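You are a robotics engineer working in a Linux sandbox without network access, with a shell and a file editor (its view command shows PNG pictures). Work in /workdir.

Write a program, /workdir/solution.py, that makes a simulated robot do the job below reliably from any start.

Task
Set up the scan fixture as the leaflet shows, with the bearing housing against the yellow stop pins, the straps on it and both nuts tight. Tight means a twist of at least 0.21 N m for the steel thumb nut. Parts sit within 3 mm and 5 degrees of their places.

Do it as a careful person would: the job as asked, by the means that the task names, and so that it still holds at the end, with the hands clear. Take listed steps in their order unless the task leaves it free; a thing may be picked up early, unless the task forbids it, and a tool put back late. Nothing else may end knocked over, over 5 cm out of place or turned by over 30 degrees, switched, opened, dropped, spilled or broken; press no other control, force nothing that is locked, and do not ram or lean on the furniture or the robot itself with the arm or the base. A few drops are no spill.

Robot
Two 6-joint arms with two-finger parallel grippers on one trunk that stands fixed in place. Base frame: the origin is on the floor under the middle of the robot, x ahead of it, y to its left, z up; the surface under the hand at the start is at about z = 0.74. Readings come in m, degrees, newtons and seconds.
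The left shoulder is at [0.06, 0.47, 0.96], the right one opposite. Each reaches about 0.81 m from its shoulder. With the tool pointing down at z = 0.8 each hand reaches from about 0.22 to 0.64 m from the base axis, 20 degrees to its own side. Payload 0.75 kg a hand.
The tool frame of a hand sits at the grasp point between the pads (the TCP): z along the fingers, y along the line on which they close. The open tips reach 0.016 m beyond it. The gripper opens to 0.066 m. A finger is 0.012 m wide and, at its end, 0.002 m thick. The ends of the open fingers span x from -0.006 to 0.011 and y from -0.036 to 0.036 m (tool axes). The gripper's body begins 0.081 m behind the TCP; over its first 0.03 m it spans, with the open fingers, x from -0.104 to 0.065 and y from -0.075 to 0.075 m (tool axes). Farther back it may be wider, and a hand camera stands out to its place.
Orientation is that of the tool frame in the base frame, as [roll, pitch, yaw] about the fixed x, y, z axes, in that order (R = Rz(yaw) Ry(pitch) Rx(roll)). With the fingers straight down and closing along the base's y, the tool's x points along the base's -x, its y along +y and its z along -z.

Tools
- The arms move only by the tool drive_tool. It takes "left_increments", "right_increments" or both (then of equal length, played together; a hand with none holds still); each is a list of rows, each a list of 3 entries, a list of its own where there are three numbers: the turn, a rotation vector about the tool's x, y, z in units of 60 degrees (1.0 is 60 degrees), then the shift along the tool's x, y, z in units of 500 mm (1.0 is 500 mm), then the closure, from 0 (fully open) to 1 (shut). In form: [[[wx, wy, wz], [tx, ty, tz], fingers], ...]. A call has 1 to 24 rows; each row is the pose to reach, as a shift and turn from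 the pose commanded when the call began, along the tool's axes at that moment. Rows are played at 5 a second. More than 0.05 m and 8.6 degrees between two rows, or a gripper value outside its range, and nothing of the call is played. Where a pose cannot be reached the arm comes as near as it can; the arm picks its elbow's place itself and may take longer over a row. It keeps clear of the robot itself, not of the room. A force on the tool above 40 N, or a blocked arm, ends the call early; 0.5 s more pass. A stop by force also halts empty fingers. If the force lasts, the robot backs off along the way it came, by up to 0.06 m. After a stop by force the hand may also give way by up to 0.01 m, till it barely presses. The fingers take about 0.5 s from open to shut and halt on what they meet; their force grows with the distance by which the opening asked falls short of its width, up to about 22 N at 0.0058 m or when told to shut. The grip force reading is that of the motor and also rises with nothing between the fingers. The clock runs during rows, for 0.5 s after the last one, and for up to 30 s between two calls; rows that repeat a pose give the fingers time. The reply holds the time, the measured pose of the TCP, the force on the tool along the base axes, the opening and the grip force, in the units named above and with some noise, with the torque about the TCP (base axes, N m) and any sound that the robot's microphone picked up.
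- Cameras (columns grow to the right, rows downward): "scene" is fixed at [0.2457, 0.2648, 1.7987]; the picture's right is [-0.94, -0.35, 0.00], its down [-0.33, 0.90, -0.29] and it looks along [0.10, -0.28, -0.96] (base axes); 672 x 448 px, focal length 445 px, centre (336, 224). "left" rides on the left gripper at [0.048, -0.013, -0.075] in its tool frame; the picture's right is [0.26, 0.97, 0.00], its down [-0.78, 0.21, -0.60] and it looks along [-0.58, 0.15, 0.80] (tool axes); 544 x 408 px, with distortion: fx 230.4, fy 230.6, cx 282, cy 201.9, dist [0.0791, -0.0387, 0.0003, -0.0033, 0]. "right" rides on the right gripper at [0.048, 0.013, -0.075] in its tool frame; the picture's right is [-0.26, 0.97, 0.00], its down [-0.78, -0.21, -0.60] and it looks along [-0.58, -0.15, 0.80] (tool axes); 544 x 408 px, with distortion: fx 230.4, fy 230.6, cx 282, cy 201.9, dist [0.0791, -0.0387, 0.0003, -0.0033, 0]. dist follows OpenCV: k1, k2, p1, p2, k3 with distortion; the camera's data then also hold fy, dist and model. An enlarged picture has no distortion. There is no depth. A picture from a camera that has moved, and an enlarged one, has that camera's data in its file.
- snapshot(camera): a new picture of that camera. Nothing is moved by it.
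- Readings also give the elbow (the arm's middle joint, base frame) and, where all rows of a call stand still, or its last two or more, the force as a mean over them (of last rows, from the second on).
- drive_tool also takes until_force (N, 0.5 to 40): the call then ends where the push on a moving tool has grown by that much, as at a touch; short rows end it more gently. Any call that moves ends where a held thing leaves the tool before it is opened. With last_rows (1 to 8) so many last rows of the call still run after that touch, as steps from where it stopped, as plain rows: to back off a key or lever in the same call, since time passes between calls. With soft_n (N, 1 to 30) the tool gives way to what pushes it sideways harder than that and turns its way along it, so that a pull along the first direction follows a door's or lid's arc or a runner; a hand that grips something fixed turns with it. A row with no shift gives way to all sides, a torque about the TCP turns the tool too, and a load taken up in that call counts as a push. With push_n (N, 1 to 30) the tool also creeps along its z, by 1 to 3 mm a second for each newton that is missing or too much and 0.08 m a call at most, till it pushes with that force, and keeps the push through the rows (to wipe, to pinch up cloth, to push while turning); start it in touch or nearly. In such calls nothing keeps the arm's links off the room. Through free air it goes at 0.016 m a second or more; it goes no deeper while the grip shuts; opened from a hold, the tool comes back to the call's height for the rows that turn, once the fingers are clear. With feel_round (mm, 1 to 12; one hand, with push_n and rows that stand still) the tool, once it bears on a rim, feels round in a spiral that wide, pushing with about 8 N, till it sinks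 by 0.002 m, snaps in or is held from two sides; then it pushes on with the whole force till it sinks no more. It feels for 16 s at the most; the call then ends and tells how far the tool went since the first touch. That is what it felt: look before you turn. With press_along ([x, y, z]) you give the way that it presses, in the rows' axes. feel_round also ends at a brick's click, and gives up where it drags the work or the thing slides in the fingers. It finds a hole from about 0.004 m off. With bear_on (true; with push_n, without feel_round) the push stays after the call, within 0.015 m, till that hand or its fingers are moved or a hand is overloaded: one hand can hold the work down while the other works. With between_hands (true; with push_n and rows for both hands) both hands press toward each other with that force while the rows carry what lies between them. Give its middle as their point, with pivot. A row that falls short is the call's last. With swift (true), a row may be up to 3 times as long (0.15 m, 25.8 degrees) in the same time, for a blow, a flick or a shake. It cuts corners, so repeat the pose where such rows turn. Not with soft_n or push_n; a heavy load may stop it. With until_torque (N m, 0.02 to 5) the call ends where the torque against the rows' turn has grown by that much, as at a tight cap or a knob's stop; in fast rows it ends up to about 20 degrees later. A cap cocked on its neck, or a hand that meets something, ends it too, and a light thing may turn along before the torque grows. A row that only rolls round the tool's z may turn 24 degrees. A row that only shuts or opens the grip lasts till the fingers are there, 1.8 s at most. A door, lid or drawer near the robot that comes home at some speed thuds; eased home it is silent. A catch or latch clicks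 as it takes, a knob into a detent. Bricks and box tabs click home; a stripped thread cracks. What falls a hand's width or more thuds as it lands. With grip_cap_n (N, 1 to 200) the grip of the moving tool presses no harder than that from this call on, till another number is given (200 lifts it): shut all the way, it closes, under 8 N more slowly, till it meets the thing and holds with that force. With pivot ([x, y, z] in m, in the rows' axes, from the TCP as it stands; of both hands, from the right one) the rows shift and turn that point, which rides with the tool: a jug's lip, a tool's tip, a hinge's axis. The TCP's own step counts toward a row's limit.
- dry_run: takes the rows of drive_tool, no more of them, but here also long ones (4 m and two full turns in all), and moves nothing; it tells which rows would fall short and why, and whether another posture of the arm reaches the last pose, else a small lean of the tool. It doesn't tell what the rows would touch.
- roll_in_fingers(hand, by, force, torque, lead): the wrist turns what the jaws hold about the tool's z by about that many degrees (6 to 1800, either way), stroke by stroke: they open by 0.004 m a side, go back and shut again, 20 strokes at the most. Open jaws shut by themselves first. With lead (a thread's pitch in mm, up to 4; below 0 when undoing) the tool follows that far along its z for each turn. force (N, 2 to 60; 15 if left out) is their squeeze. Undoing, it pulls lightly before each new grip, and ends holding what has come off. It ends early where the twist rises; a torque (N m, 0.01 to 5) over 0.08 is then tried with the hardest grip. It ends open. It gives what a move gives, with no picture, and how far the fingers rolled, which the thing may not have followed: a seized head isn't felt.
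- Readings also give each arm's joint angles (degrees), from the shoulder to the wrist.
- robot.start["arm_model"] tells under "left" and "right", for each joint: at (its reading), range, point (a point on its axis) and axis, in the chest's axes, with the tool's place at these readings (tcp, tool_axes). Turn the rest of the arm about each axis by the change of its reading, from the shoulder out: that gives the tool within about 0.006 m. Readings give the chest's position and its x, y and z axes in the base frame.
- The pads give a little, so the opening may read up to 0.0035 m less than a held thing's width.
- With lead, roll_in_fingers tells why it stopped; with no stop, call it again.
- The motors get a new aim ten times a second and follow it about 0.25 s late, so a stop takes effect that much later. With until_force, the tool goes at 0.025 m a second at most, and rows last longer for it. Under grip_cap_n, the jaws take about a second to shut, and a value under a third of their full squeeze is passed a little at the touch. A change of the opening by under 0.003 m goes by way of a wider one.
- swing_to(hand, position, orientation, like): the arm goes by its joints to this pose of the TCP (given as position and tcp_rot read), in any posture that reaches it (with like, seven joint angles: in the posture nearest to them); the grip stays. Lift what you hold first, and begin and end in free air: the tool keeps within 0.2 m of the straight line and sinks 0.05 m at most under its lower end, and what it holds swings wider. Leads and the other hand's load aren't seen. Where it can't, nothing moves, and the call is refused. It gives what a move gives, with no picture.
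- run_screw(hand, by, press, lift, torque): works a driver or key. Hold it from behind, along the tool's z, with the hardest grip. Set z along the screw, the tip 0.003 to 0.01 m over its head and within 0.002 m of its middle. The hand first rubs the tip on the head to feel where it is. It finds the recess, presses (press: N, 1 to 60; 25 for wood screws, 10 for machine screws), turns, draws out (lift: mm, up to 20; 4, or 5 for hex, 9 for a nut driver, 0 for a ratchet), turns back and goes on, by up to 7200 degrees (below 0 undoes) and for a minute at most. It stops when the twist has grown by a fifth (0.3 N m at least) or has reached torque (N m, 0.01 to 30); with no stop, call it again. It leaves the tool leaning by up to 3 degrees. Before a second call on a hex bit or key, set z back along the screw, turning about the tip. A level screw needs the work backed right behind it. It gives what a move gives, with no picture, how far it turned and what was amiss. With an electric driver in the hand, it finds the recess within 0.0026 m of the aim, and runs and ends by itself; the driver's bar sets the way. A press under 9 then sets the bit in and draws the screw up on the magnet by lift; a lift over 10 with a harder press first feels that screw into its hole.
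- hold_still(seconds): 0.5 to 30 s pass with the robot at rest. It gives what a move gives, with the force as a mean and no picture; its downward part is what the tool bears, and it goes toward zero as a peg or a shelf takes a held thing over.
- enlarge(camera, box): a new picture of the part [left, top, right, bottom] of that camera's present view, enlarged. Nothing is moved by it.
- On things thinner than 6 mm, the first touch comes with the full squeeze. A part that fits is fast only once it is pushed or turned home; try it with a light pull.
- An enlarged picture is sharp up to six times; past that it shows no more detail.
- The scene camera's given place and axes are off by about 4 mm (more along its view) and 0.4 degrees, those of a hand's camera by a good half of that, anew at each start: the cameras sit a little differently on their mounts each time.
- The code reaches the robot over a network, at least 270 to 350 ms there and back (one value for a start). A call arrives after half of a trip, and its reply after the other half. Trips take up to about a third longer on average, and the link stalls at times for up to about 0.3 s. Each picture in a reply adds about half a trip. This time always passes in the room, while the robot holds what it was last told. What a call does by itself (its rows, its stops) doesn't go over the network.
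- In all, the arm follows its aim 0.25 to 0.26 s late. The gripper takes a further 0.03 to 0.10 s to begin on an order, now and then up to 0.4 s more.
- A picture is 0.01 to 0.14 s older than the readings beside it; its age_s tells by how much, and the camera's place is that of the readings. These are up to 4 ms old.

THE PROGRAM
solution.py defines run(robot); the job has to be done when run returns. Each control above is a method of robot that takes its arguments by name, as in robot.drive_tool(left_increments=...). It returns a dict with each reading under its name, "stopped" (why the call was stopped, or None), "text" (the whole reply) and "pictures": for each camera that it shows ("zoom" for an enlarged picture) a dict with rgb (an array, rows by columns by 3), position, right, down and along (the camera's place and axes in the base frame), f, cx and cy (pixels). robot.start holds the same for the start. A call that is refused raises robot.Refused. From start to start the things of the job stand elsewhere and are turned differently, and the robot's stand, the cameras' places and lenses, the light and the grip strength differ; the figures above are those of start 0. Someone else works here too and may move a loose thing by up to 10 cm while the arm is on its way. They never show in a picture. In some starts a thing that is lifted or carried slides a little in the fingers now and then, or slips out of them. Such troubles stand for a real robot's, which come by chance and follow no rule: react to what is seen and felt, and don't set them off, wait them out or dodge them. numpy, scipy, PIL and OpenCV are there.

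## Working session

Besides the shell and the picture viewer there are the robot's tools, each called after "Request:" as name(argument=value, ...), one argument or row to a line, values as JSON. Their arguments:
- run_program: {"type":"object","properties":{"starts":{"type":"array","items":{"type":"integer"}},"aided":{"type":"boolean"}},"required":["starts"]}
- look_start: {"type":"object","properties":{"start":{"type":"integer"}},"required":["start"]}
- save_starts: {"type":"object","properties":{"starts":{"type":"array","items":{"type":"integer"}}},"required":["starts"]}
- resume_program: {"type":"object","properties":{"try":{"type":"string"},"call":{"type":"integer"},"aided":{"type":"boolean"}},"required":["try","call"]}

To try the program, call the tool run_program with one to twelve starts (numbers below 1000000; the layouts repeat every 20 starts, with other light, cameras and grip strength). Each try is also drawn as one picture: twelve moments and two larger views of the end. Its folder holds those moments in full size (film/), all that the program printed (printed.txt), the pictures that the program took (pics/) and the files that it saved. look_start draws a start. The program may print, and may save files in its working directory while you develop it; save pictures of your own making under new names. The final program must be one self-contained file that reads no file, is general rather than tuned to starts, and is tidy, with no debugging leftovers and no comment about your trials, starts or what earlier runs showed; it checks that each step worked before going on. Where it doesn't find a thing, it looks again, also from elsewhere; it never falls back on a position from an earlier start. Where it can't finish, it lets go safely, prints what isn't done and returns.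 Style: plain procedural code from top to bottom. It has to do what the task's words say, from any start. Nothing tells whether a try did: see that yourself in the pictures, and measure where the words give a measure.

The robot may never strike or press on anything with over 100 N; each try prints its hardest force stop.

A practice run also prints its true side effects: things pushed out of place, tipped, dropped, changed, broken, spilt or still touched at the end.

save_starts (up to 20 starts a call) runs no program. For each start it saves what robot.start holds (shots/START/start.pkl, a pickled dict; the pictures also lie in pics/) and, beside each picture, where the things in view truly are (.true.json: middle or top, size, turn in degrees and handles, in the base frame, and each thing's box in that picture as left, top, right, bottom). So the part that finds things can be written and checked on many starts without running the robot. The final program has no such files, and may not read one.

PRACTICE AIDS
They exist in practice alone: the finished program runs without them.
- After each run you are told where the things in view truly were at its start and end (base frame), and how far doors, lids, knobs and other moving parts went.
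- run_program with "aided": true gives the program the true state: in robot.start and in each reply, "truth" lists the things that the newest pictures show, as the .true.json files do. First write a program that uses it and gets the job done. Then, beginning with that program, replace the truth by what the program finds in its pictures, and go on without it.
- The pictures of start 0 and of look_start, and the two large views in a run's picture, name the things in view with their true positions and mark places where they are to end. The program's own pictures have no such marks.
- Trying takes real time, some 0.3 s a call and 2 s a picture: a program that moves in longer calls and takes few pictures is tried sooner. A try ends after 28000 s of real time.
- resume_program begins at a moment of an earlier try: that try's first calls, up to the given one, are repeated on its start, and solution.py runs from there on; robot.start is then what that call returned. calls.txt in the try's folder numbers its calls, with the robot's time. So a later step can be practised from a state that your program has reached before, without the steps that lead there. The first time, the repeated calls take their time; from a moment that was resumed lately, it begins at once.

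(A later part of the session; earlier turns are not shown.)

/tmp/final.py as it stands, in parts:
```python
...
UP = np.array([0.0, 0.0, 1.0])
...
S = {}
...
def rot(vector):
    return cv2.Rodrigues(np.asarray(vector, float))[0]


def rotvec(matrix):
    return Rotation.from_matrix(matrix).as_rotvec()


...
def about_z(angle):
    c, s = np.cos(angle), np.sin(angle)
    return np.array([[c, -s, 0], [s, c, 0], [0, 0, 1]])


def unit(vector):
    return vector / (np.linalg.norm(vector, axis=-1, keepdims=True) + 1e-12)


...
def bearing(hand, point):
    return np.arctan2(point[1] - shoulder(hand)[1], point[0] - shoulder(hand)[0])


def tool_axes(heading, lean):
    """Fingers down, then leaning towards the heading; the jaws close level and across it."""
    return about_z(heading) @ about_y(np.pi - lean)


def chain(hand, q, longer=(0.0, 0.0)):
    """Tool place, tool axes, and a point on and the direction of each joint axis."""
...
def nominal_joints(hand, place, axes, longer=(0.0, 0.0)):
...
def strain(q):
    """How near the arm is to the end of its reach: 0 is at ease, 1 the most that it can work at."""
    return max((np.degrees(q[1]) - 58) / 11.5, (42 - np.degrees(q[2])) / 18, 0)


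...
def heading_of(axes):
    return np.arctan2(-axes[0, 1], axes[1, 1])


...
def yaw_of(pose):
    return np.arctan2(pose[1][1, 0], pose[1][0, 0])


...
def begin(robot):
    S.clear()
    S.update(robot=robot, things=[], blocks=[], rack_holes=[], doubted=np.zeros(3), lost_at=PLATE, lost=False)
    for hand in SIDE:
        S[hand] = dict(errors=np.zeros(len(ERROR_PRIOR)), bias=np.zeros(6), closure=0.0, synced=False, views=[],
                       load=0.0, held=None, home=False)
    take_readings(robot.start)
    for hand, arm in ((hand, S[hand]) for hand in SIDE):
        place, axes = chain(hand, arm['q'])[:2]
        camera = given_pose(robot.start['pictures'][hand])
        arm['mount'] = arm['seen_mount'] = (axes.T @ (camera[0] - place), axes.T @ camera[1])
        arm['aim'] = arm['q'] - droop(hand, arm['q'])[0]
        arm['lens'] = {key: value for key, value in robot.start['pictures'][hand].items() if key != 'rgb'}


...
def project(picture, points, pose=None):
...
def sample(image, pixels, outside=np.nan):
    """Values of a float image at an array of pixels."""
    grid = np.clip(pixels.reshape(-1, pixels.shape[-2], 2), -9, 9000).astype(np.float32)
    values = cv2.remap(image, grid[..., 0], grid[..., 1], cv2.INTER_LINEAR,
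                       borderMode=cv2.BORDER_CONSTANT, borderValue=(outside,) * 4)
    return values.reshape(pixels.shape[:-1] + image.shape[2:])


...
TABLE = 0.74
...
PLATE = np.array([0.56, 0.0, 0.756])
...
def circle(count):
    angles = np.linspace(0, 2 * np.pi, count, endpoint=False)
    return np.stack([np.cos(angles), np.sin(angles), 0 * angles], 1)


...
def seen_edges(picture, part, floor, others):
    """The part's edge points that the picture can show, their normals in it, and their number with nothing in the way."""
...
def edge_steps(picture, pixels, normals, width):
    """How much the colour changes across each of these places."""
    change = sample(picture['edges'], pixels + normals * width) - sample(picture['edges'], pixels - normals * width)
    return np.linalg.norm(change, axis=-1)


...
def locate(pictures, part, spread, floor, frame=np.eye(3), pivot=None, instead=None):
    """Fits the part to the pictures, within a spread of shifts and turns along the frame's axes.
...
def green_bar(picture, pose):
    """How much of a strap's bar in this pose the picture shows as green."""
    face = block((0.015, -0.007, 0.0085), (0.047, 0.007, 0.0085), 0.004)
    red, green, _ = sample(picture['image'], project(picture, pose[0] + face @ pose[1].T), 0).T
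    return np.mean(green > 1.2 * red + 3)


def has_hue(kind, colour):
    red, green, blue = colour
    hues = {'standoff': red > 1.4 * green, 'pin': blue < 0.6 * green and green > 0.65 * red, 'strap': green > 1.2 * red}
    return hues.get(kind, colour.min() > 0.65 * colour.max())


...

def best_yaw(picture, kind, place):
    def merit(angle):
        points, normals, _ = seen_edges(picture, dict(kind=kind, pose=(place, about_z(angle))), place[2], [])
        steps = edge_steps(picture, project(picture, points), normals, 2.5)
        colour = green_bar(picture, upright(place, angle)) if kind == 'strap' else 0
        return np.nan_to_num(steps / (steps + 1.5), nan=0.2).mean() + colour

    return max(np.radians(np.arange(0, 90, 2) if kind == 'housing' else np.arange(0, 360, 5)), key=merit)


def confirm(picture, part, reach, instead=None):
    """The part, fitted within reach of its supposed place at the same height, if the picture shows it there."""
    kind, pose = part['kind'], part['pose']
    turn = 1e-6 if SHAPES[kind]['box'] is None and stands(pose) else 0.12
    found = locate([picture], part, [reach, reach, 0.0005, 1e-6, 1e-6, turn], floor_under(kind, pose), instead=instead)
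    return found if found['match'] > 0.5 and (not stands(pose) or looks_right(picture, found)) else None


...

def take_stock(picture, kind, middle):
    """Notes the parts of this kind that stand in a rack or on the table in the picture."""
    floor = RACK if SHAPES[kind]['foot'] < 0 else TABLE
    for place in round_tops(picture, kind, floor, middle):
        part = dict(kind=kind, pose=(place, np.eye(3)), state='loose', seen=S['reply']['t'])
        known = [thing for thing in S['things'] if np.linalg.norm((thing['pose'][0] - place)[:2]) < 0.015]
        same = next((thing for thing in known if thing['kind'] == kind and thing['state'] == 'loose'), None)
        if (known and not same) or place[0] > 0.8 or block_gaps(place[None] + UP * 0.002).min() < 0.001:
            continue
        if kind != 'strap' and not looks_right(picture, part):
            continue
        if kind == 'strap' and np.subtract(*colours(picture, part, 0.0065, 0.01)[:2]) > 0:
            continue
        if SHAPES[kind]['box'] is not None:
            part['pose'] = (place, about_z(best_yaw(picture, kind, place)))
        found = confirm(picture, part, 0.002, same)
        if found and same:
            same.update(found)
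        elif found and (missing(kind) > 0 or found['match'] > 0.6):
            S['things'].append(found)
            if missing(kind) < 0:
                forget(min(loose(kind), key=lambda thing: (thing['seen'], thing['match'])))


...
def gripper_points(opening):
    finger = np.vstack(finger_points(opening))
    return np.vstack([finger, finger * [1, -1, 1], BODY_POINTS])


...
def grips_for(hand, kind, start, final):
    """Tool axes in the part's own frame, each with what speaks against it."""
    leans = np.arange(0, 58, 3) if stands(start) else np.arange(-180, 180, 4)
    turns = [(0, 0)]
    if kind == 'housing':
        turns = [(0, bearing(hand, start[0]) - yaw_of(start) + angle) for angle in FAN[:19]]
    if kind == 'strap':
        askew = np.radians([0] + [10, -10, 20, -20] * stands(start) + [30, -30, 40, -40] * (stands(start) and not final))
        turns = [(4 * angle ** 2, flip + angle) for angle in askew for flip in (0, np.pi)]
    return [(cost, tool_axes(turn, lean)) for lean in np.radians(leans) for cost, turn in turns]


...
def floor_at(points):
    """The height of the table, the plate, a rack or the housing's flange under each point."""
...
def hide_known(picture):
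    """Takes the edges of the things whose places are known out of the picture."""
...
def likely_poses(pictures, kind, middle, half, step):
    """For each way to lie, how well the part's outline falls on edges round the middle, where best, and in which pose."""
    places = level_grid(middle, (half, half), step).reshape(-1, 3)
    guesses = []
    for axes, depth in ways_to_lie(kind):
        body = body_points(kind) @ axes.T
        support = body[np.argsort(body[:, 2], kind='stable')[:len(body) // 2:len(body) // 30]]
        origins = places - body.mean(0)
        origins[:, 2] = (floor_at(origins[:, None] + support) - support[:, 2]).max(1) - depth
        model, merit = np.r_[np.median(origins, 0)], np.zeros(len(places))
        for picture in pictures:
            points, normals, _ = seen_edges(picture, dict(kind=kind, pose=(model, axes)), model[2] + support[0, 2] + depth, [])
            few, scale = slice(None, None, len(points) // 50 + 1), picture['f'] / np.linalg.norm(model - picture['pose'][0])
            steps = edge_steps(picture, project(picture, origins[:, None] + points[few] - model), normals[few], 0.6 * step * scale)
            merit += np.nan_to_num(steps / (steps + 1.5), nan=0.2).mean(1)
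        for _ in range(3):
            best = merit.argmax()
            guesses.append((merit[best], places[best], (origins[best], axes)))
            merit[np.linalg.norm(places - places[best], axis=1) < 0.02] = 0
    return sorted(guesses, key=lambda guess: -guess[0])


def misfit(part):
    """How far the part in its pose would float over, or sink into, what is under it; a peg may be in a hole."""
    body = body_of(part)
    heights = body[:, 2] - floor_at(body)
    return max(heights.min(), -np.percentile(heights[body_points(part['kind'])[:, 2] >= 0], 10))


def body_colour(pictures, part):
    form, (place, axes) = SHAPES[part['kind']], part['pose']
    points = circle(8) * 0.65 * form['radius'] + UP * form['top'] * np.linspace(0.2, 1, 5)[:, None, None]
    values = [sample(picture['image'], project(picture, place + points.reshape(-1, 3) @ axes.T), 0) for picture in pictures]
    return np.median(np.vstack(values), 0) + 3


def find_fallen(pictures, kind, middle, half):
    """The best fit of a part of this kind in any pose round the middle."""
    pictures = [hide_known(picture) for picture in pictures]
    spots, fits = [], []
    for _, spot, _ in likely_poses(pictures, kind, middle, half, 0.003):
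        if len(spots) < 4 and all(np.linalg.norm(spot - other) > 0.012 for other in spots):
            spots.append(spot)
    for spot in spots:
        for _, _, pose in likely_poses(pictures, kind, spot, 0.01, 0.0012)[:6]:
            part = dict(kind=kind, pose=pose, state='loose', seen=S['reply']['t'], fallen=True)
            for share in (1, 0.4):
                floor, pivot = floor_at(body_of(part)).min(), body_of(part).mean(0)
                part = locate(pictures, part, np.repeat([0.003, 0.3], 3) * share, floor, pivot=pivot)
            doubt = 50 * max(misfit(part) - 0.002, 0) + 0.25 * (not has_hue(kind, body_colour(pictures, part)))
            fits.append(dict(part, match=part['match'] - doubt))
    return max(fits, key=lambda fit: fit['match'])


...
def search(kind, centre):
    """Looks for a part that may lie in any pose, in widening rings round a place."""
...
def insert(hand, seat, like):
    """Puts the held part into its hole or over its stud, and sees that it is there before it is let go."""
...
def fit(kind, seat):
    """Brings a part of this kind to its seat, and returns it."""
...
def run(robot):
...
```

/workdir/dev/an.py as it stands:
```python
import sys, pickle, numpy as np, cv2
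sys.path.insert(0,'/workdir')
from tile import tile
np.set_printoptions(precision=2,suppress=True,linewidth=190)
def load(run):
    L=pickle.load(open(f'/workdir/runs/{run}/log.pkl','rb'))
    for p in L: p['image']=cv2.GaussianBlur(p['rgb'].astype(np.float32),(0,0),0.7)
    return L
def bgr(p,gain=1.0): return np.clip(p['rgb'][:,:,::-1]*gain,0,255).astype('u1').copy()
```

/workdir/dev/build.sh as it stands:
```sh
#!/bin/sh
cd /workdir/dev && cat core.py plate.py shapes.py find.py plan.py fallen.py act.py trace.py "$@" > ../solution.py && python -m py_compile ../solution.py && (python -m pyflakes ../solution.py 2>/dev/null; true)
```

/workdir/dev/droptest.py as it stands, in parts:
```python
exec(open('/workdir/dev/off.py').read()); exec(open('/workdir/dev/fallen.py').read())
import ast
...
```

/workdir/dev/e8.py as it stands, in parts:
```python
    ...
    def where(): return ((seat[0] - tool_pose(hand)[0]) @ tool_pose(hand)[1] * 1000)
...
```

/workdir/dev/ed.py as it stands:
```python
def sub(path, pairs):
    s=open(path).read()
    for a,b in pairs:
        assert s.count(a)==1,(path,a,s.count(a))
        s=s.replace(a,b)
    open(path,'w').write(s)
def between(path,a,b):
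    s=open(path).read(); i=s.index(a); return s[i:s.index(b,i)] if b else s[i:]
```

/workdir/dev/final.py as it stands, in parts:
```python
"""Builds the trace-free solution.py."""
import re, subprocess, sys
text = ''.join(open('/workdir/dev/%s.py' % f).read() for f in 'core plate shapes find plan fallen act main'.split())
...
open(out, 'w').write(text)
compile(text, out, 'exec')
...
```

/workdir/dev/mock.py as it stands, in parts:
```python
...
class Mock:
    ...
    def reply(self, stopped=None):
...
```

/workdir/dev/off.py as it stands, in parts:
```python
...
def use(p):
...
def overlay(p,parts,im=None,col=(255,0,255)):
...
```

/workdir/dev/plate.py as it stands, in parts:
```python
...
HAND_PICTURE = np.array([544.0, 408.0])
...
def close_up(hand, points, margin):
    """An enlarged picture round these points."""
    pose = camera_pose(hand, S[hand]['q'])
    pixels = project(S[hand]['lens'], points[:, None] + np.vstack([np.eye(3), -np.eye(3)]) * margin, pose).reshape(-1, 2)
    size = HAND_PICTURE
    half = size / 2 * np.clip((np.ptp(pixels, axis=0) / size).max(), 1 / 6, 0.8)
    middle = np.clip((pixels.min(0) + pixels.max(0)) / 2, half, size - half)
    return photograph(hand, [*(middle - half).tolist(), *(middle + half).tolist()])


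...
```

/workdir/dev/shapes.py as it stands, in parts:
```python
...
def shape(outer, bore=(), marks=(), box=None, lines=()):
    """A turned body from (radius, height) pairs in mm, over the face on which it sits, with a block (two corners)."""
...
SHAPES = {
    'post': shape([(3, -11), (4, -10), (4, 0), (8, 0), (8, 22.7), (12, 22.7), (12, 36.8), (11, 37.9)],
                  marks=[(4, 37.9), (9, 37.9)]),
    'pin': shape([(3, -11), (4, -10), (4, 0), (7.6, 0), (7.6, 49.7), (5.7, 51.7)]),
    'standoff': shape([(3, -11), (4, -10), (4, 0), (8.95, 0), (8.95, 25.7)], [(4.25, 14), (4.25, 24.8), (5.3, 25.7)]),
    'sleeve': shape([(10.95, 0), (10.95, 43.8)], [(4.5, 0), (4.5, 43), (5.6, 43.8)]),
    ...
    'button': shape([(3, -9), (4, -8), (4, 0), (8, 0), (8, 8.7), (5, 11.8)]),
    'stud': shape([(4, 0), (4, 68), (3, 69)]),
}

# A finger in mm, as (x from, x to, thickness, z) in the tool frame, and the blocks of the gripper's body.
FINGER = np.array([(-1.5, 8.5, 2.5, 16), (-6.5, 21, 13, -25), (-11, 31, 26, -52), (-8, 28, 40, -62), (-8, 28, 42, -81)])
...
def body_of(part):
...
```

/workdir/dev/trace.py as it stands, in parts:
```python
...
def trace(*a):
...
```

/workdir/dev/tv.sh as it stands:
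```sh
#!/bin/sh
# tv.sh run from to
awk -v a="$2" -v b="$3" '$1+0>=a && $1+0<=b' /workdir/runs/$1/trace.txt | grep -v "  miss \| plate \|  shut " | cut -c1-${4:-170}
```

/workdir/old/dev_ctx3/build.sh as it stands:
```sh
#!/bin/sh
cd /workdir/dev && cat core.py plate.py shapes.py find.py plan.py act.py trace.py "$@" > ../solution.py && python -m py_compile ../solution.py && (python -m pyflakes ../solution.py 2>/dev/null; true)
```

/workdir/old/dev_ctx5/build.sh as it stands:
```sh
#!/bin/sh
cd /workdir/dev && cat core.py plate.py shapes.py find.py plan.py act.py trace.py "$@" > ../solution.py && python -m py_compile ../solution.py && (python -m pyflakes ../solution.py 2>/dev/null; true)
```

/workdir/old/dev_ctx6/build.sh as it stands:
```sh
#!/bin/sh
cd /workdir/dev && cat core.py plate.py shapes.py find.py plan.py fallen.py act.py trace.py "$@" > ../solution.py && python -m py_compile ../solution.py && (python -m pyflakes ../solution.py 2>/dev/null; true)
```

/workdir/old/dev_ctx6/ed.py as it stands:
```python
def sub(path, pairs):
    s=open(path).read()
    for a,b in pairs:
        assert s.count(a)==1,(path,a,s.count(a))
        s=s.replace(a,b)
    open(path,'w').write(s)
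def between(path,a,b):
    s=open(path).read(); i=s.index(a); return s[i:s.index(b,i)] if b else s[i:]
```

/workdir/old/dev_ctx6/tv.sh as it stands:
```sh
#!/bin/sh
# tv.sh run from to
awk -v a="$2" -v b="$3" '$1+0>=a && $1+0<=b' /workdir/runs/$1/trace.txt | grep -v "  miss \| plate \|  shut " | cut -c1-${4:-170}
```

```bash
cd /workdir; cat > dev/e11.py <<'EOF'
def main(robot):
    begin(robot)
    out = []
    for hand in ('left',):
        place, axes = chain(hand, S[hand]['q'])[:2]
        for x, y, lean, turn in itertools.product((0.27, 0.31, 0.35), (-0.03, 0.05, 0.2, 0.35), (0, 20, 35, 50), (0, 0.6, np.pi * 0.8)):
            if lean > 40 and turn < 1: continue
            p = np.array([x, y, 0.756])
            r = tool_axes(bearing(hand, p) + turn, np.radians(lean) * (1 if turn < 1 else -1))
            q = nominal_joints(hand, p, r)
            if strain(q) > 1: continue
            rows = [np.round([np.degrees(rotvec(axes.T @ r)) / 60, axes.T @ (p + UP * h - place) / 0.5], 7).tolist() + [0.5] for h in (0.1, 0.08, 0.06, 0.04, 0.02, 0.0)]
            try: reply = robot.dry_run(**{hand + '_increments': rows}); text = reply['text']
            except robot.Refused as e: text = 'REFUSED %s' % e
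            out.append((hand, p, r, text))
            trace(hand, x, y, lean, round(turn, 1), np.degrees(q).round(), text.replace('\n', ' ')[:400])
    pickle.dump(out, open('dry.pkl', 'wb'))
EOF
dev/build.sh e11.py
```

```text
(no output)
```

Request:
run_program(
  starts=[1008],
  aided=true,
)

```text
start 1008: the program ran to its end; ended at 46 s after 120 calls; force stops 0; side effects: none; picture: runs/020_start1008/film.png
truly, at the start (base frame, m): red standoff middle [0.527, 0.332, 0.769], turned -95.0 degrees; rest button middle [0.478, 0.336, 0.762], turned -95.0 degrees; yellow stop pin middle [0.428, -0.198, 0.781], turned -86.0 degrees; red standoff middle [0.523, 0.284, 0.769], turned -95.0 degrees; rest button middle [0.473, 0.288, 0.762], turned -95.0 degrees; yellow stop pin middle [0.431, -0.246, 0.781], turned -86.0 degrees; red standoff middle [0.519, 0.236, 0.769], turned -95.0 degrees; rest button middle [0.469, 0.24, 0.762], turned -95.0 degrees; yellow stop pin middle [0.435, -0.294, 0.781], turned -86.0 degrees; white target post middle [0.378, -0.202, 0.774], turned -86.0 degrees; white target post middle [0.381, -0.249, 0.774], turned -86.0 degrees; white target post middle [0.385, -0.297, 0.774], turned -86.0 degrees; white target post middle [0.388, -0.345, 0.774], turned -86.0 degrees; bearing housing middle [0.653, 0.246, 0.76], turned -90.0 degrees; clamp sleeve middle [0.579, -0.186, 0.762], turned -62.0 degrees; green clamp strap middle [0.584, -0.273, 0.745], turned -84.0 degrees
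truly, at the end (base frame, m): red standoff middle [0.527, 0.332, 0.769], turned -95.0 degrees; rest button middle [0.478, 0.336, 0.762], turned -95.0 degrees; yellow stop pin middle [0.428, -0.198, 0.781], turned -86.0 degrees; red standoff middle [0.523, 0.284, 0.769], turned -95.0 degrees; rest button middle [0.473, 0.288, 0.762], turned -95.0 degrees; yellow stop pin middle [0.431, -0.246, 0.781], turned -86.0 degrees; red standoff middle [0.519, 0.236, 0.769], turned -95.0 degrees; rest button middle [0.469, 0.24, 0.762], turned -95.0 degrees; yellow stop pin middle [0.435, -0.294, 0.781], turned -86.0 degrees; white target post middle [0.378, -0.202, 0.774], turned -86.0 degrees; white target post middle [0.381, -0.249, 0.774], turned -86.0 degrees; white target post middle [0.385, -0.297, 0.774], turned -86.0 degrees; white target post middle [0.388, -0.345, 0.774], turned -86.0 degrees; bearing housing middle [0.653, 0.246, 0.76], turned -90.0 degrees; clamp sleeve middle [0.579, -0.186, 0.762], turned -62.0 degrees; green clamp strap middle [0.584, -0.273, 0.745], turned -84.0 degrees
```

```bash
cd /workdir; head -3 runs/020_start1008/trace.txt | cut -c1-450; echo; grep -o "\] .*" runs/020_start1008/trace.txt | sed 's/[0-9.]\+/N/g' | cut -c1-200 | sort | uniq -c | sort -rn | head
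```

```text
   0.0 left 0.27 -0.03 0 0 [67. 53. 64. -0. 63. -0.] every row is in reach
   0.0 left 0.27 -0.03 0 0.6 [67. 53. 64. -0. 63. 34.] every row is in reach
   0.0 left 0.27 -0.03 0 2.5 [ 67.  53.  64.  -0.  63. 144.] every row is in reach

    111 ] every row is in reach
      3 ] left hand would fall short: row N, N (row N: the arm would meet the robot's body; short by N m and N degrees; no clear posture reaches the last pose from here; it does with the tool turned by [-N, N
      3 ] left hand would fall short: row N (row N: the arm would meet the robot's body; short by N m and N degrees; no clear posture reaches the last pose from here; it does with the tool turned by [-N, N, -
      2 ] left hand would fall short: row N, N, N (row N: the arm would meet the robot's body; short by N m and N degrees; no clear posture reaches the last pose from here; it does with the tool turned by [-N
      1 ] left hand would fall short: row N (row N: the arm can't take that pose from this posture; short by N m and N degrees; another posture of the arm reaches the last pose)
```

```bash
cd /workdir; cat > /tmp/v11.py <<'EOF'
exec(open('/workdir/dev/off.py').read())
import re
out=pickle.load(open('/workdir/runs/020_start1008/dry.pkl','rb'))
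ok=[]
for hand,p,r,text in out:
    pts=p+gripper_points(0.04)@r.T; low=pts[pts[:,2]<0.83]
    xs=[round(pts[pts[:,2]<z,0].min()*1000) for z in (0.78,0.80,0.83)]
    if 'body' in text: print('BAD',p[:2],'lean %.0f head %.0f'%(np.degrees(np.arccos(-r[2,2])),np.degrees(heading_of(r))),xs,re.search(r'short by [0-9.]+',text).group(0))
    else: ok.append((xs,p[:2],round(np.degrees(np.arccos(-r[2,2]))),round(np.degrees(heading_of(r)))))
for o in sorted(ok,key=lambda o:o[0][1])[:8]: print('ok',o)
EOF
python /tmp/v11.py
```

```text
BAD [0.27 0.05] lean 35 head -63 [209, 188, 162] short by 0.004
BAD [0.27 0.05] lean 35 head -29 [205, 165, 153] short by 0.016
BAD [0.27 0.2 ] lean 35 head -52 [205, 184, 154] short by 0.015
BAD [0.27 0.2 ] lean 35 head -18 [209, 162, 150] short by 0.006
BAD [0.27 0.35] lean 35 head -30 [205, 166, 153] short by 0.022
BAD [0.27 0.35] lean 35 head 5 [217, 164, 151] short by 0.009
BAD [0.27 0.35] lean 35 head 114 [184, 178, 165] short by 0.015
BAD [0.27 0.35] lean 50 head 114 [165, 162, 159] short by 0.023
ok ([205, 167, 152], array([ 0.27, -0.03]), 35, -33)
ok ([211, 190, 165], array([ 0.27, -0.03]), 35, -67)
ok ([226, 192, 192], array([0.27, 0.2 ]), 50, 92)
ok ([194, 194, 194], array([0.31, 0.35]), 50, 118)
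ok ([252, 202, 190], array([0.31, 0.2 ]), 35, -13)
ok ([254, 203, 190], array([0.31, 0.35]), 35, 9)
ok ([221, 204, 171], array([0.27, 0.2 ]), 20, -52)
ok ([247, 204, 192], array([0.31, 0.05]), 35, -25)
```

```bash
cd /workdir; dev/tv.sh 019_start1008 200 330 150 | head -20; cat > /tmp/v12.py <<'EOF'
exec(open('/workdir/dev/off.py').read())
C=pickle.load(open('/workdir/runs/019_start1008/calls.pkl','rb'))
for c in C:
    if 255<c['t']<290:
        p,r=chain(c['hand'],c['aim'])[:2]; pts=p+gripper_points(0.04)@r.T
        print(round(c['t']),c['hand'],np.degrees(c['aim']).round(),np.degrees(c['q']).round(),p*1000,chain(c['hand'],c['q'])[0]*1000,c['force'],[round(pts[pts[:,2]<z,0].min(initial=9)*1000) for z in (0.78,0.80,0.83)])
EOF
python /tmp/v12.py
```

```text
 203.9 take left standoff lean 1 at [532.17 179.28 748.67] moved [0.25 0.27 0.06] 0.87
 215.6    in hand [-0.45  1.01  0.45] [ 0.01  0.07 -0.  ] 0.84
 219.4    pressed [ 0.13  0.23 -0.91] [0.5, -3.6, 7.0]
 223.8    sits [ 1.61 -1.77 -0.03] [-0.    0.   -0.07] 0.91
 229.7 take left standoff lean 34 at [311.61  28.23 748.92] moved [-0.24  0.18  0.01] 0.9
 246.0    no grip [-0.9   4.29 54.08]
 271.8 search standoff [311.37  28.41 761.  ] [311.17  27.9  748.11] 0.67
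 302.3    closer [311.24  27.73 748.23] [-0.71 -0.71 -0.01] 0.77 [([0.527, 0.332, 0.769], -95.0, 0), ([0.523, 0.284, 0.769], -95.0, 0), ([0.304, 0.022
 321.5 take left standoff lean 35 at [311.24  27.73 748.23] moved [0.29 0.9  0.06] 0.89
257 left [ 61.  49.  33.  -1. 106.   3.] [ 61.  52.  33.  -1. 106.   3.] [317.72   1.8  950.73] [317.01   3.01 932.62] [0.9, -1.6, -2.0] [9000, 9000, 9000]
262 left [ 55.  29.  84.  12.  59. -67.] [ 55.  31.  84.  11.  59. -66.] [322.57  37.86 880.99] [319.92  39.31 867.11] [5.8, -6.3, -1.0] [9000, 9000, 9000]
268 left [ 68.  29.  84. -14.  59.  72.] [ 68.  31.  85. -14.  59.  72.] [287.28  20.71 877.67] [285.5   25.91 865.62] [-1.4, 4.5, -0.5] [9000, 9000, 9000]
272 left [61. 51. 44. -1. 94.  2.] [61. 52. 44. -1. 94.  2.] [323.14  -0.2  877.16] [321.71   2.47 864.61] [2.5, -4.5, 0.9] [9000, 9000, 9000]
```

```bash
cd /workdir; sed -i 's/255<c\[.t.\]<290/225<c["t"]<247/' /tmp/v12.py; python /tmp/v12.py; ls runs/019_start1008/film | head -3; sed -n 105,122p runs/019_start1008/calls.txt | cut -c1-220
```

```text
230 left [ 75.  56.  55. -30.  85. -52.] [ 75.  56.  55. -30.  87. -53.] [292.61   0.19 800.47] [290.9    3.92 807.4 ] [0.6, -1.7, 2.7] [9000, 272, 170]
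232 left [ 75.  60.  54. -30.  82. -50.] [ 75.  56.  56. -30.  87. -53.] [292.47  -1.28 764.32] [290.41   7.39 805.52] [-1.4, 6.1, 2.0] [255, 165, 150]
235 left [ 75.  61.  54. -30.  82. -50.] [ 75.  56.  56. -30.  87. -53.] [292.52  -2.25 763.33] [290.1    8.71 806.91] [-1.6, 5.8, 2.4] [175, 165, 150]
239 left [ 75.  61.  54. -30.  82. -49.] [ 75.  56.  55. -30.  88. -53.] [292.57  -2.57 762.42] [290.39   8.01 808.4 ] [0.7, -0.9, 2.6] [175, 165, 151]
242 left [ 75.  61.  54. -30.  82. -49.] [ 75.  56.  55. -30.  88. -52.] [292.46  -2.74 762.46] [289.91   8.5  808.3 ] [0.9, -2.5, 1.5] [175, 165, 151]
246 left [ 75.  61.  54. -30.  82. -49.] [ 75.  56.  55. -30.  89. -53.] [292.72  -2.99 762.74] [289.     8.99 809.8 ] [0.6, -2.0, 1.8] [175, 166, 151]
00_0s.png
01_39s.png
02_96s.png
105 252.5 s swing_to
106 256.6 s drive_tool
107 257.0 s enlarge
108 257.6 s enlarge
109 258.2 s enlarge
110 262.0 s drive_tool
111 262.3 s enlarge
112 267.6 s drive_tool
113 268.0 s enlarge
114 271.8 s drive_tool
115 272.2 s enlarge
116 292.1 s drive_tool
117 292.5 s enlarge
118 298.0 s drive_tool
119 298.4 s enlarge
120 302.3 s drive_tool
121 302.7 s enlarge
122 321.5 s drive_tool
```

```bash
cd /workdir
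python - <<'EOF'
import sys; sys.path.insert(0,'dev')
from ed import *
sub('dev/shapes.py',[
("""    'stud': shape([(4, 0), (4, 68), (3, 69)]),
}
""","""    'stud': shape([(4, 0), (4, 68), (3, 69)]),
}
SHAPES['boss'] = dict(SHAPES['housing'], box=None, lines=[])
"""),])
sub('dev/core.py',[("doubted=np.zeros(3), lost_at=PLATE, lost=False)","doubted=np.zeros(3), lost_at=PLATE, lost=False,\n             failed_grips=[], draws=np.random.default_rng(0))")])
sub('dev/find.py',[
(between('dev/find.py','def best_yaw','def confirm'),'''def best_turn(picture, kind, pose):
    """The pose of a strap or the housing, turned about its own axis to where it fits the picture best."""
    def merit(turned):
        points, normals, _ = seen_edges(picture, dict(kind=kind, pose=turned), pose[0][2], [])
        steps = edge_steps(picture, project(picture, points), normals, 2.5)
        colour = green_bar(picture, turned) if kind == 'strap' else 0
        return np.nan_to_num(steps / (steps + 1.5), nan=0.2).mean() + colour

    angles = np.radians(np.arange(0, 90, 2) if kind == 'housing' else np.arange(0, 360, 5))
    return max(((pose[0], pose[1] @ about_z(angle)) for angle in angles), key=merit)


'''),
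("part['pose'] = (place, about_z(best_yaw(picture, kind, place)))","part['pose'] = best_turn(picture, kind, part['pose'])"),
("if (known and not same) or place[0] > 0.8 or block_gaps","if (known and not same) or out_of_bounds(place) or block_gaps"),
('''def take_stock(''','''def out_of_bounds(places):
    """Whether places lie on the leaflet, whose drawings look like parts, or beyond the arms' reach."""
    return places[..., 0] > np.where(np.abs(places[..., 1]) < 0.28, 0.736, 0.8)


def take_stock('''),
])
sub('dev/fallen.py',[
('''    if kind == 'housing':
        return [(about_z(yaw), 0) for yaw in np.radians(np.arange(0, 90, 4))]
''','''    if kind == 'boss':
        tilts = [np.zeros(3), *circle(6) * 0.25]
        return [(rot(tilt), -height) for tilt in tilts for height in np.arange(0.005, 0.065, 0.008)]
'''),
("merit = np.r_[np.median(origins, 0)], np.zeros(len(places))","merit = np.median(origins, 0), np.where(out_of_bounds(places), -1.0, 0.0)"),
("            merit[np.linalg.norm(places - places[best], axis=1) < 0.02] = 0","            merit[np.linalg.norm(places - places[best], axis=1) < 0.02] = -1"),
(between('dev/fallen.py','def find_fallen',None),'''def step_shown(pictures, pose):
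    """How clearly a strap in this pose shows the step from boss to bar that only its upper face has; 0 if unseen."""
    arc = circle(60)[np.r_[-6:7]] * np.linspace(0.0095, 0.0145, 21)[:, None, None] + UP * SHAPES['strap']['top']
    steps = []
    for picture in pictures:
        light = np.log(np.median(sample(picture['edges'], project(picture, pose[0] + arc @ pose[1].T))[..., 1], 1) ** 2 + 6)
        if unit(picture['pose'][0] - pose[0]) @ pose[1][:, 2] > 0.35 and np.isfinite(light).all():
            steps.append(np.abs(light[2:] - light[:-2] - np.median(light[2:] - light[:-2])).max() - 0.02)
    return max(steps, default=0)


def refine(pictures, part):
    for share in (1, 0.4):
        floor, pivot = floor_at(body_of(part)).min(), body_of(part).mean(0)
        part = locate(pictures, part, np.repeat([0.003, 0.3], 3) * share, floor, pivot=pivot)
    return part


def find_fallen(pictures, kind, middle, half):
    """The best fit of a part of this kind in any pose round the middle."""
    pictures, sought = [hide_known(picture) for picture in pictures], 'boss' if kind == 'housing' else kind
    spots, fits = [], []
    for _, spot, _ in likely_poses(pictures, sought, middle, half, 0.003):
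        if len(spots) < 4 and all(np.linalg.norm(spot - other) > 0.012 for other in spots):
            spots.append(spot)
    for spot in spots:
        for _, _, pose in likely_poses(pictures, sought, spot, 0.01, 0.0012)[:6]:
            part = refine(pictures, dict(kind=sought, pose=pose, state='loose', seen=S['reply']['t'], fallen=True))
            doubt = 50 * max(misfit(part) - 0.002, 0) * (kind != 'housing') + out_of_bounds(body_of(part).mean(0))
            fits.append(dict(part, match=part['match'] - doubt - 0.25 * (not has_hue(kind, body_colour(pictures, part)))))
    part = max(fits, key=lambda fit: fit['match'])
    place, axes = part['pose']
    if kind == 'strap':
        over = place + axes[:, 2] * SHAPES[kind]['top'], axes * [1, -1, -1]
        part['pose'] = max(part['pose'], over, key=lambda pose: step_shown(pictures, pose))
    if kind == 'housing':
        part = max((locate(pictures, dict(part, kind=kind, pose=best_turn(picture, kind, part['pose'])),
                           [0.002] * 3 + [0.06] * 3, TABLE, pivot=place + axes[:, 2] * 0.03) for picture in pictures),
                   key=lambda fit: fit['match'])
    return part
'''),
])
EOF
cat > /tmp/v13.py <<'EOF'
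exec(open('/workdir/dev/off.py').read())
def go(run,t0,t1,mid,kind='housing'):
    L=load(run); P=[p for p in L if t0<p['t']<t1 and p['camera']!='scene'][:3]; del L
    S['things']=[t for t in P[0]['things'] if t['kind']!=kind or kind!='housing']; S['blocks']=P[0]['blocks']; S['reply']={'t':0}; P=[use(p) for p in P]
    t=time.time(); f=find_fallen(P,kind,np.array(mid),0.075)
    print(run,len(P),f['pose'][0]*1000,np.degrees([yaw_of(f['pose']),np.arccos(f['pose'][1][2,2])]),round(f['match'],2),round(time.time()-t),[(x['centre'],x['yaw'],x['tilt']) for p in P for x in p['truth'] if kind in x['name']][:1])
    return np.hstack([cv2.resize(overlay(p,[f]),(544,410)) for p in P])
a=go('019_start45',684,705,[0.561,-0.002,0.761])
import subprocess
print(subprocess.run("grep -h 'DROPPED.*housing\|search housing' /workdir/runs/019_start1010/trace.txt | head -3; grep -h 'LIES housing' /workdir/runs/018_start[13]/trace.txt",shell=True,capture_output=True,text=True).stdout)
cv2.imwrite('/tmp/a.png',a)
EOF
python /tmp/v13.py
```

```text
019_start45 3 [599.32  -3.57 812.77] [42.25 39.44] 0.33 12 [([0.558, -0.001, 0.819], -79.0, 7)]
1344.1 DROPPED INJECTED housing [570.91  28.3  858.92]
1366.2 search housing [570.91  28.3  761.  ] [646.31 -38.12 756.89] 0.2
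1396.1 search housing [690.91  28.3  761.  ] [741.68 -25.28 741.11] 0.28
 865.1 LIES housing from [645.02 290.52 760.2 ] [{'name': 'bearing housing', 'centre': [0.643, 0.291, 0.76], 'size': [0.144, 0.144, 0.04], 'yaw': -81.0, 'tilt': 0, 'foot_top_z': [0.74, 0.78]}]
 849.1 LIES housing from [586.27 175.81 844.8 ] [{'name': 'bearing housing', 'centre': [0.585, 0.18, 0.771], 'size': [0.144, 0.144, 0.04], 'yaw': -81.0, 'tilt': 8, 'foot_top_z': [0.74, 0.803]}]
/tmp/v13.py:10: SyntaxWarning: invalid escape sequence '\|'
  print(subprocess.run("grep -h 'DROPPED.*housing\|search housing' /workdir/runs/019_start1010/trace.txt | head -3; grep -h 'LIES housing' /workdir/runs/018_start[13]/trace.txt",shell=True,capture_output=True,text=True).stdout)
```

View /tmp/a.png

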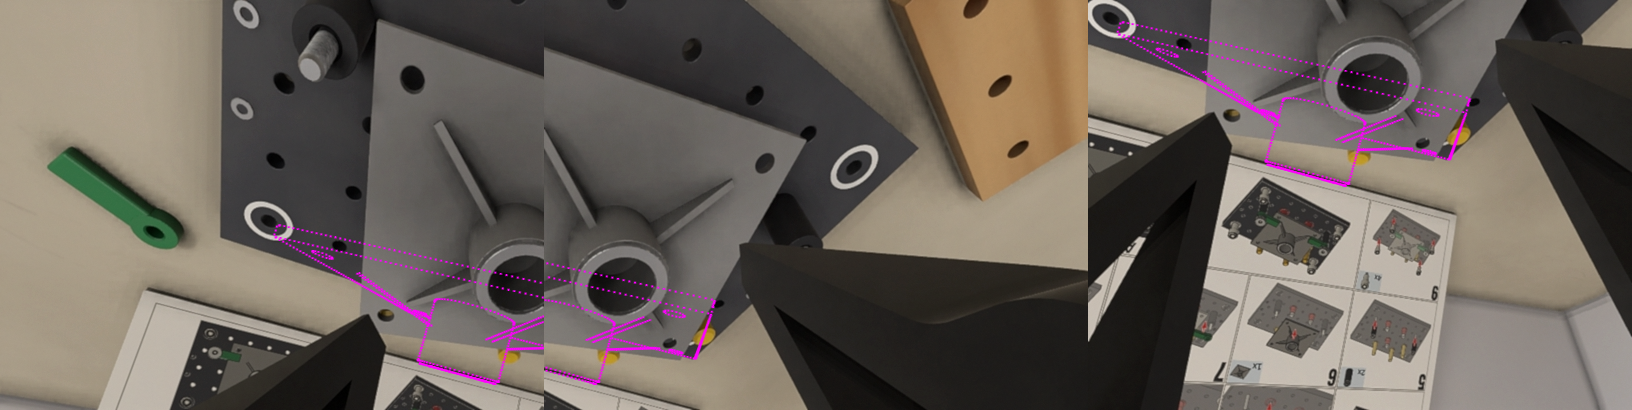

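```bash
cd /workdir; cat > /tmp/v14.py <<'EOF'
exec(open('/workdir/dev/off.py').read())
L=load('019_start45'); P=[p for p in L if 684<p['t']<705][:3]; del L
S['things']=[t for t in P[0]['things'] if t['kind']!='housing']; S['blocks']=P[0]['blocks']; S['reply']={'t':0}; P=[hide_known(use(p)) for p in P]
for m,spot,pose in likely_poses(P,'boss',np.array([0.561,-0.002,0.761]),0.075,0.003)[:8]: print(round(m,2),pose[0]*1000,pose[1][:,2])
print()
for m,spot,pose in likely_poses(P,'boss',np.array([0.561,-0.002,0.761]),0.01,0.0012)[:6]:
    f=refine(P,dict(kind='boss',pose=pose)); print(round(m,2),pose[0]*1000,pose[1][:,2],f['pose'][0]*1000,f['pose'][1][:,2],f['match'])
cv2.imwrite('/tmp/a.png',np.hstack([np.nan_to_num(p['edges']**2)[:,:,::-1].astype('u1') for p in P]))
EOF
python /tmp/v14.py
```

```text
1.23 [588.79   6.08 777.56] [-0.21  0.12  0.97]
1.22 [555.   -5.  803.7] [0. 0. 1.]
1.22 [573.   13.  771.7] [0. 0. 1.]
1.22 [608.21 -14.92 817.56] [0.21 0.12 0.97]
1.22 [594.79   9.08 769.56] [-0.21  0.12  0.97]
1.22 [617.21 -11.92 809.56] [0.21 0.12 0.97]
1.2 [620.21   9.08 809.56] [0.21 0.12 0.97]
1.19 [611.21   9.08 817.56] [0.21 0.12 0.97]

0.99 [576.99  11.12 785.56] [-0.21 -0.12  0.97] [574.55  12.31 785.55] [-0.18 -0.13  0.97] 0.4717813051146385
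0.96 [566.19  -6.32 801.56] [-0.21  0.12  0.97] [562.43  -1.36 799.54] [-0.11  0.    0.99] 0.6016688625384278
0.95 [554.6  -3.6 803.7] [0. 0. 1.] [560.59  -5.34 803.38] [-0.12  0.05  0.99] 0.47525186158563304
0.95 [557.     5.44 801.56] [ 0.   -0.25  0.97] [562.43  -1.46 799.66] [-0.11  0.01  0.99] 0.6016688625384278
0.94 [567.8   10.24 785.56] [ 0.   -0.25  0.97] [574.36   7.7  788.67] [-0.22 -0.06  0.97] 0.43430335097001765
0.93 [564.2   10.24 793.56] [ 0.   -0.25  0.97] [567.54   2.89 794.27] [-0.15 -0.02  0.99] 0.5862977602108037
```

View /tmp/a.png

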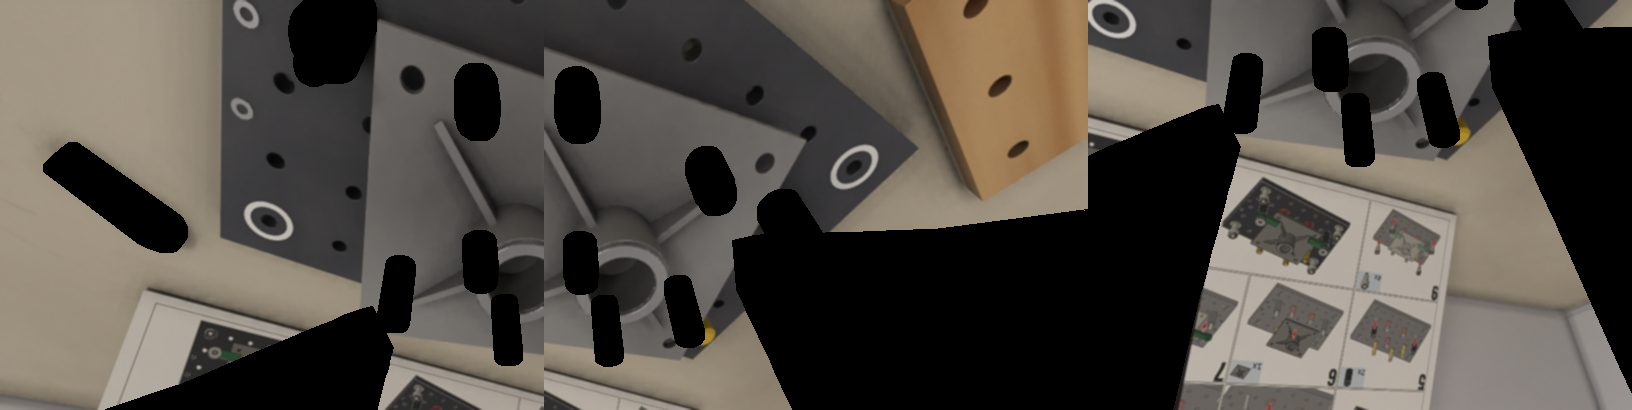

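```bash
cd /workdir; python - <<'EOF'
import sys; sys.path.insert(0,'dev')
from ed import *
sub('dev/find.py',[
(between('dev/find.py','def best_turn','def confirm'),'''def best_turn(pictures, kind, pose):
    """The pose of a strap or the housing, turned about its own axis to where it fits the pictures best."""
    def merit(picture, turned):
        points, normals, _ = seen_edges(picture, dict(kind=kind, pose=turned), pose[0][2] - 0.02, [])
        steps = edge_steps(picture, project(picture, points), normals, 2.5)
        colour = green_bar(picture, turned) if kind == 'strap' else 0
        return np.nan_to_num(steps / (steps + 1.5), nan=0.2).mean() + colour

    angles = np.radians(np.arange(0, 90, 2) if kind == 'housing' else np.arange(0, 360, 5))
    return max(((pose[0], pose[1] @ about_z(angle)) for angle in angles),
               key=lambda turned: sum(merit(picture, turned) for picture in pictures))


'''),
("best_turn(picture, kind, part['pose'])","best_turn([picture], kind, part['pose'])"),
])
sub('dev/fallen.py',[
(between('dev/fallen.py','def refine',None),'''def best_fits(pictures, kind, middle, half):
    """Fits of a part of this kind in any pose, at the most likely spots round the middle."""
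    spots, fits = [], []
    for _, spot, _ in likely_poses(pictures, kind, middle, half, 0.003):
        if len(spots) < 4 and all(np.linalg.norm(spot - other) > 0.012 for other in spots):
            spots.append(spot)
    for spot in spots:
        for _, _, pose in likely_poses(pictures, kind, spot, 0.01, 0.0012)[:6]:
            part = dict(kind=kind, pose=pose, state='loose', seen=S['reply']['t'], fallen=True)
            for share in (1, 0.4):
                floor, pivot = floor_at(body_of(part)).min(), body_of(part).mean(0)
                part = locate(pictures, part, np.repeat([0.003, 0.3], 3) * share, floor, pivot=pivot)
            fits.append(part)
    return sorted(fits, key=lambda fit: -fit['match'])


def find_housing(pictures, middle, half):
    """The best fit of the housing round the middle, at any height and tilt; it is found by its boss."""
    fits = []
    for boss in best_fits(pictures, 'boss', middle, half):
        if len(fits) < 5 and all(np.linalg.norm(boss['pose'][0] - fit['pose'][0]) > 0.004 for fit in fits):
            part = dict(boss, kind='housing', pose=best_turn(pictures, 'housing', boss['pose']))
            for share in (1, 0.4):
                part = locate(pictures, part, np.repeat([0.003, 0.08], 3) * share, TABLE, pivot=body_of(boss).mean(0))
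            fits.append(part)
    return max(fits, key=lambda fit: fit['match'])


def find_fallen(pictures, kind, middle, half):
    """The best fit of a part of this kind in any pose round the middle."""
    if kind == 'housing':
        return find_housing(pictures, middle, half)
    pictures = [hide_known(picture) for picture in pictures]
    fits = best_fits(pictures, kind, middle, half)
    for fit in fits:
        fit['match'] -= 50 * max(misfit(fit) - 0.002, 0) + out_of_bounds(body_of(fit).mean(0))
        fit['match'] -= 0.25 * (not has_hue(kind, body_colour(pictures, fit)))
    part = max(fits, key=lambda fit: fit['match'])
    if kind == 'strap':
        place, axes = part['pose']
        over = place + axes[:, 2] * SHAPES[kind]['top'], axes * [1, -1, -1]
        part['pose'] = max(part['pose'], over, key=lambda pose: step_shown(pictures, pose))
    return part
'''),
])
sub('dev/plate.py',[
('''    pixels = project(S[hand]['lens'], points[:, None] + np.vstack([np.eye(3), -np.eye(3)]) * margin, pose).reshape(-1, 2)
    size = HAND_PICTURE
    half = size / 2 * np.clip((np.ptp(pixels, axis=0) / size).max(), 1 / 6, 0.8)
    middle = np.clip((pixels.min(0) + pixels.max(0)) / 2, half, size - half)
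''','''    pixels, size = project(S[hand]['lens'], points, pose), HAND_PICTURE
    border = 1.2 * margin * S[hand]['lens']['f'] / np.linalg.norm(points.mean(0) - pose[0])
    half = size / 2 * np.clip(((np.ptp(pixels, axis=0) + 2 * border) / size).max(), 1 / 6, 0.8)
    middle = np.clip((pixels.min(0) + pixels.max(0)) / 2, half, size - half)
''')])
EOF
cat > /tmp/v13.py <<'EOF'
exec(open('/workdir/dev/off.py').read())
def go(run,t0,t1,mid,kind='housing'):
    L=load(run); P=[p for p in L if t0<p['t']<t1 and p['camera']!='scene'][:3]; del L
    S['things']=[t for t in P[0]['things'] if t['kind']!=kind or kind!='housing']; S['blocks']=P[0]['blocks']; S['reply']={'t':0}; P=[use(p) for p in P]
    t=time.time(); f=find_fallen(P,kind,np.array(mid),0.075)
    print(run,len(P),f['pose'][0]*1000,np.degrees([yaw_of(f['pose']),np.arccos(f['pose'][1][2,2])]),round(f['match'],2),round(time.time()-t),[(x['centre'],x['yaw'],x['tilt']) for p in P for x in p['truth'] if kind in x['name']][:1])
    return np.hstack([cv2.resize(overlay(p,[f]),(400,300)) for p in P])
a=[go('019_start45',684,705,[0.561,-0.002,0.761]),go('019_start1010',1353,1367,[0.571,0.028,0.761]),go('018_start3',849,890,[0.56,0.2,0.761]),go('018_start1',865,900,[0.6,0.3,0.761])]
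cv2.imwrite('/tmp/a.png',np.vstack(a))
EOF
python /tmp/v13.py
```

```text
019_start45 3 [562.22  -1.55 800.02] [11.27  6.8 ] 0.74 27 [([0.558, -0.001, 0.819], -79.0, 7)]
019_start1010 3 [572.57  34.36 806.96] [90.15 18.24] 0.68 24 [([0.57, 0.028, 0.825], -90.0, 18)]
018_start3 3 [586.54 177.52 752.17] [9.04 8.14] 0.56 23 [([0.585, 0.18, 0.771], -81.0, 8)]
018_start1 3 [645.57 290.28 739.82] [9.18 0.42] 0.62 21 [([0.643, 0.291, 0.76], -81.0, 0)]
```

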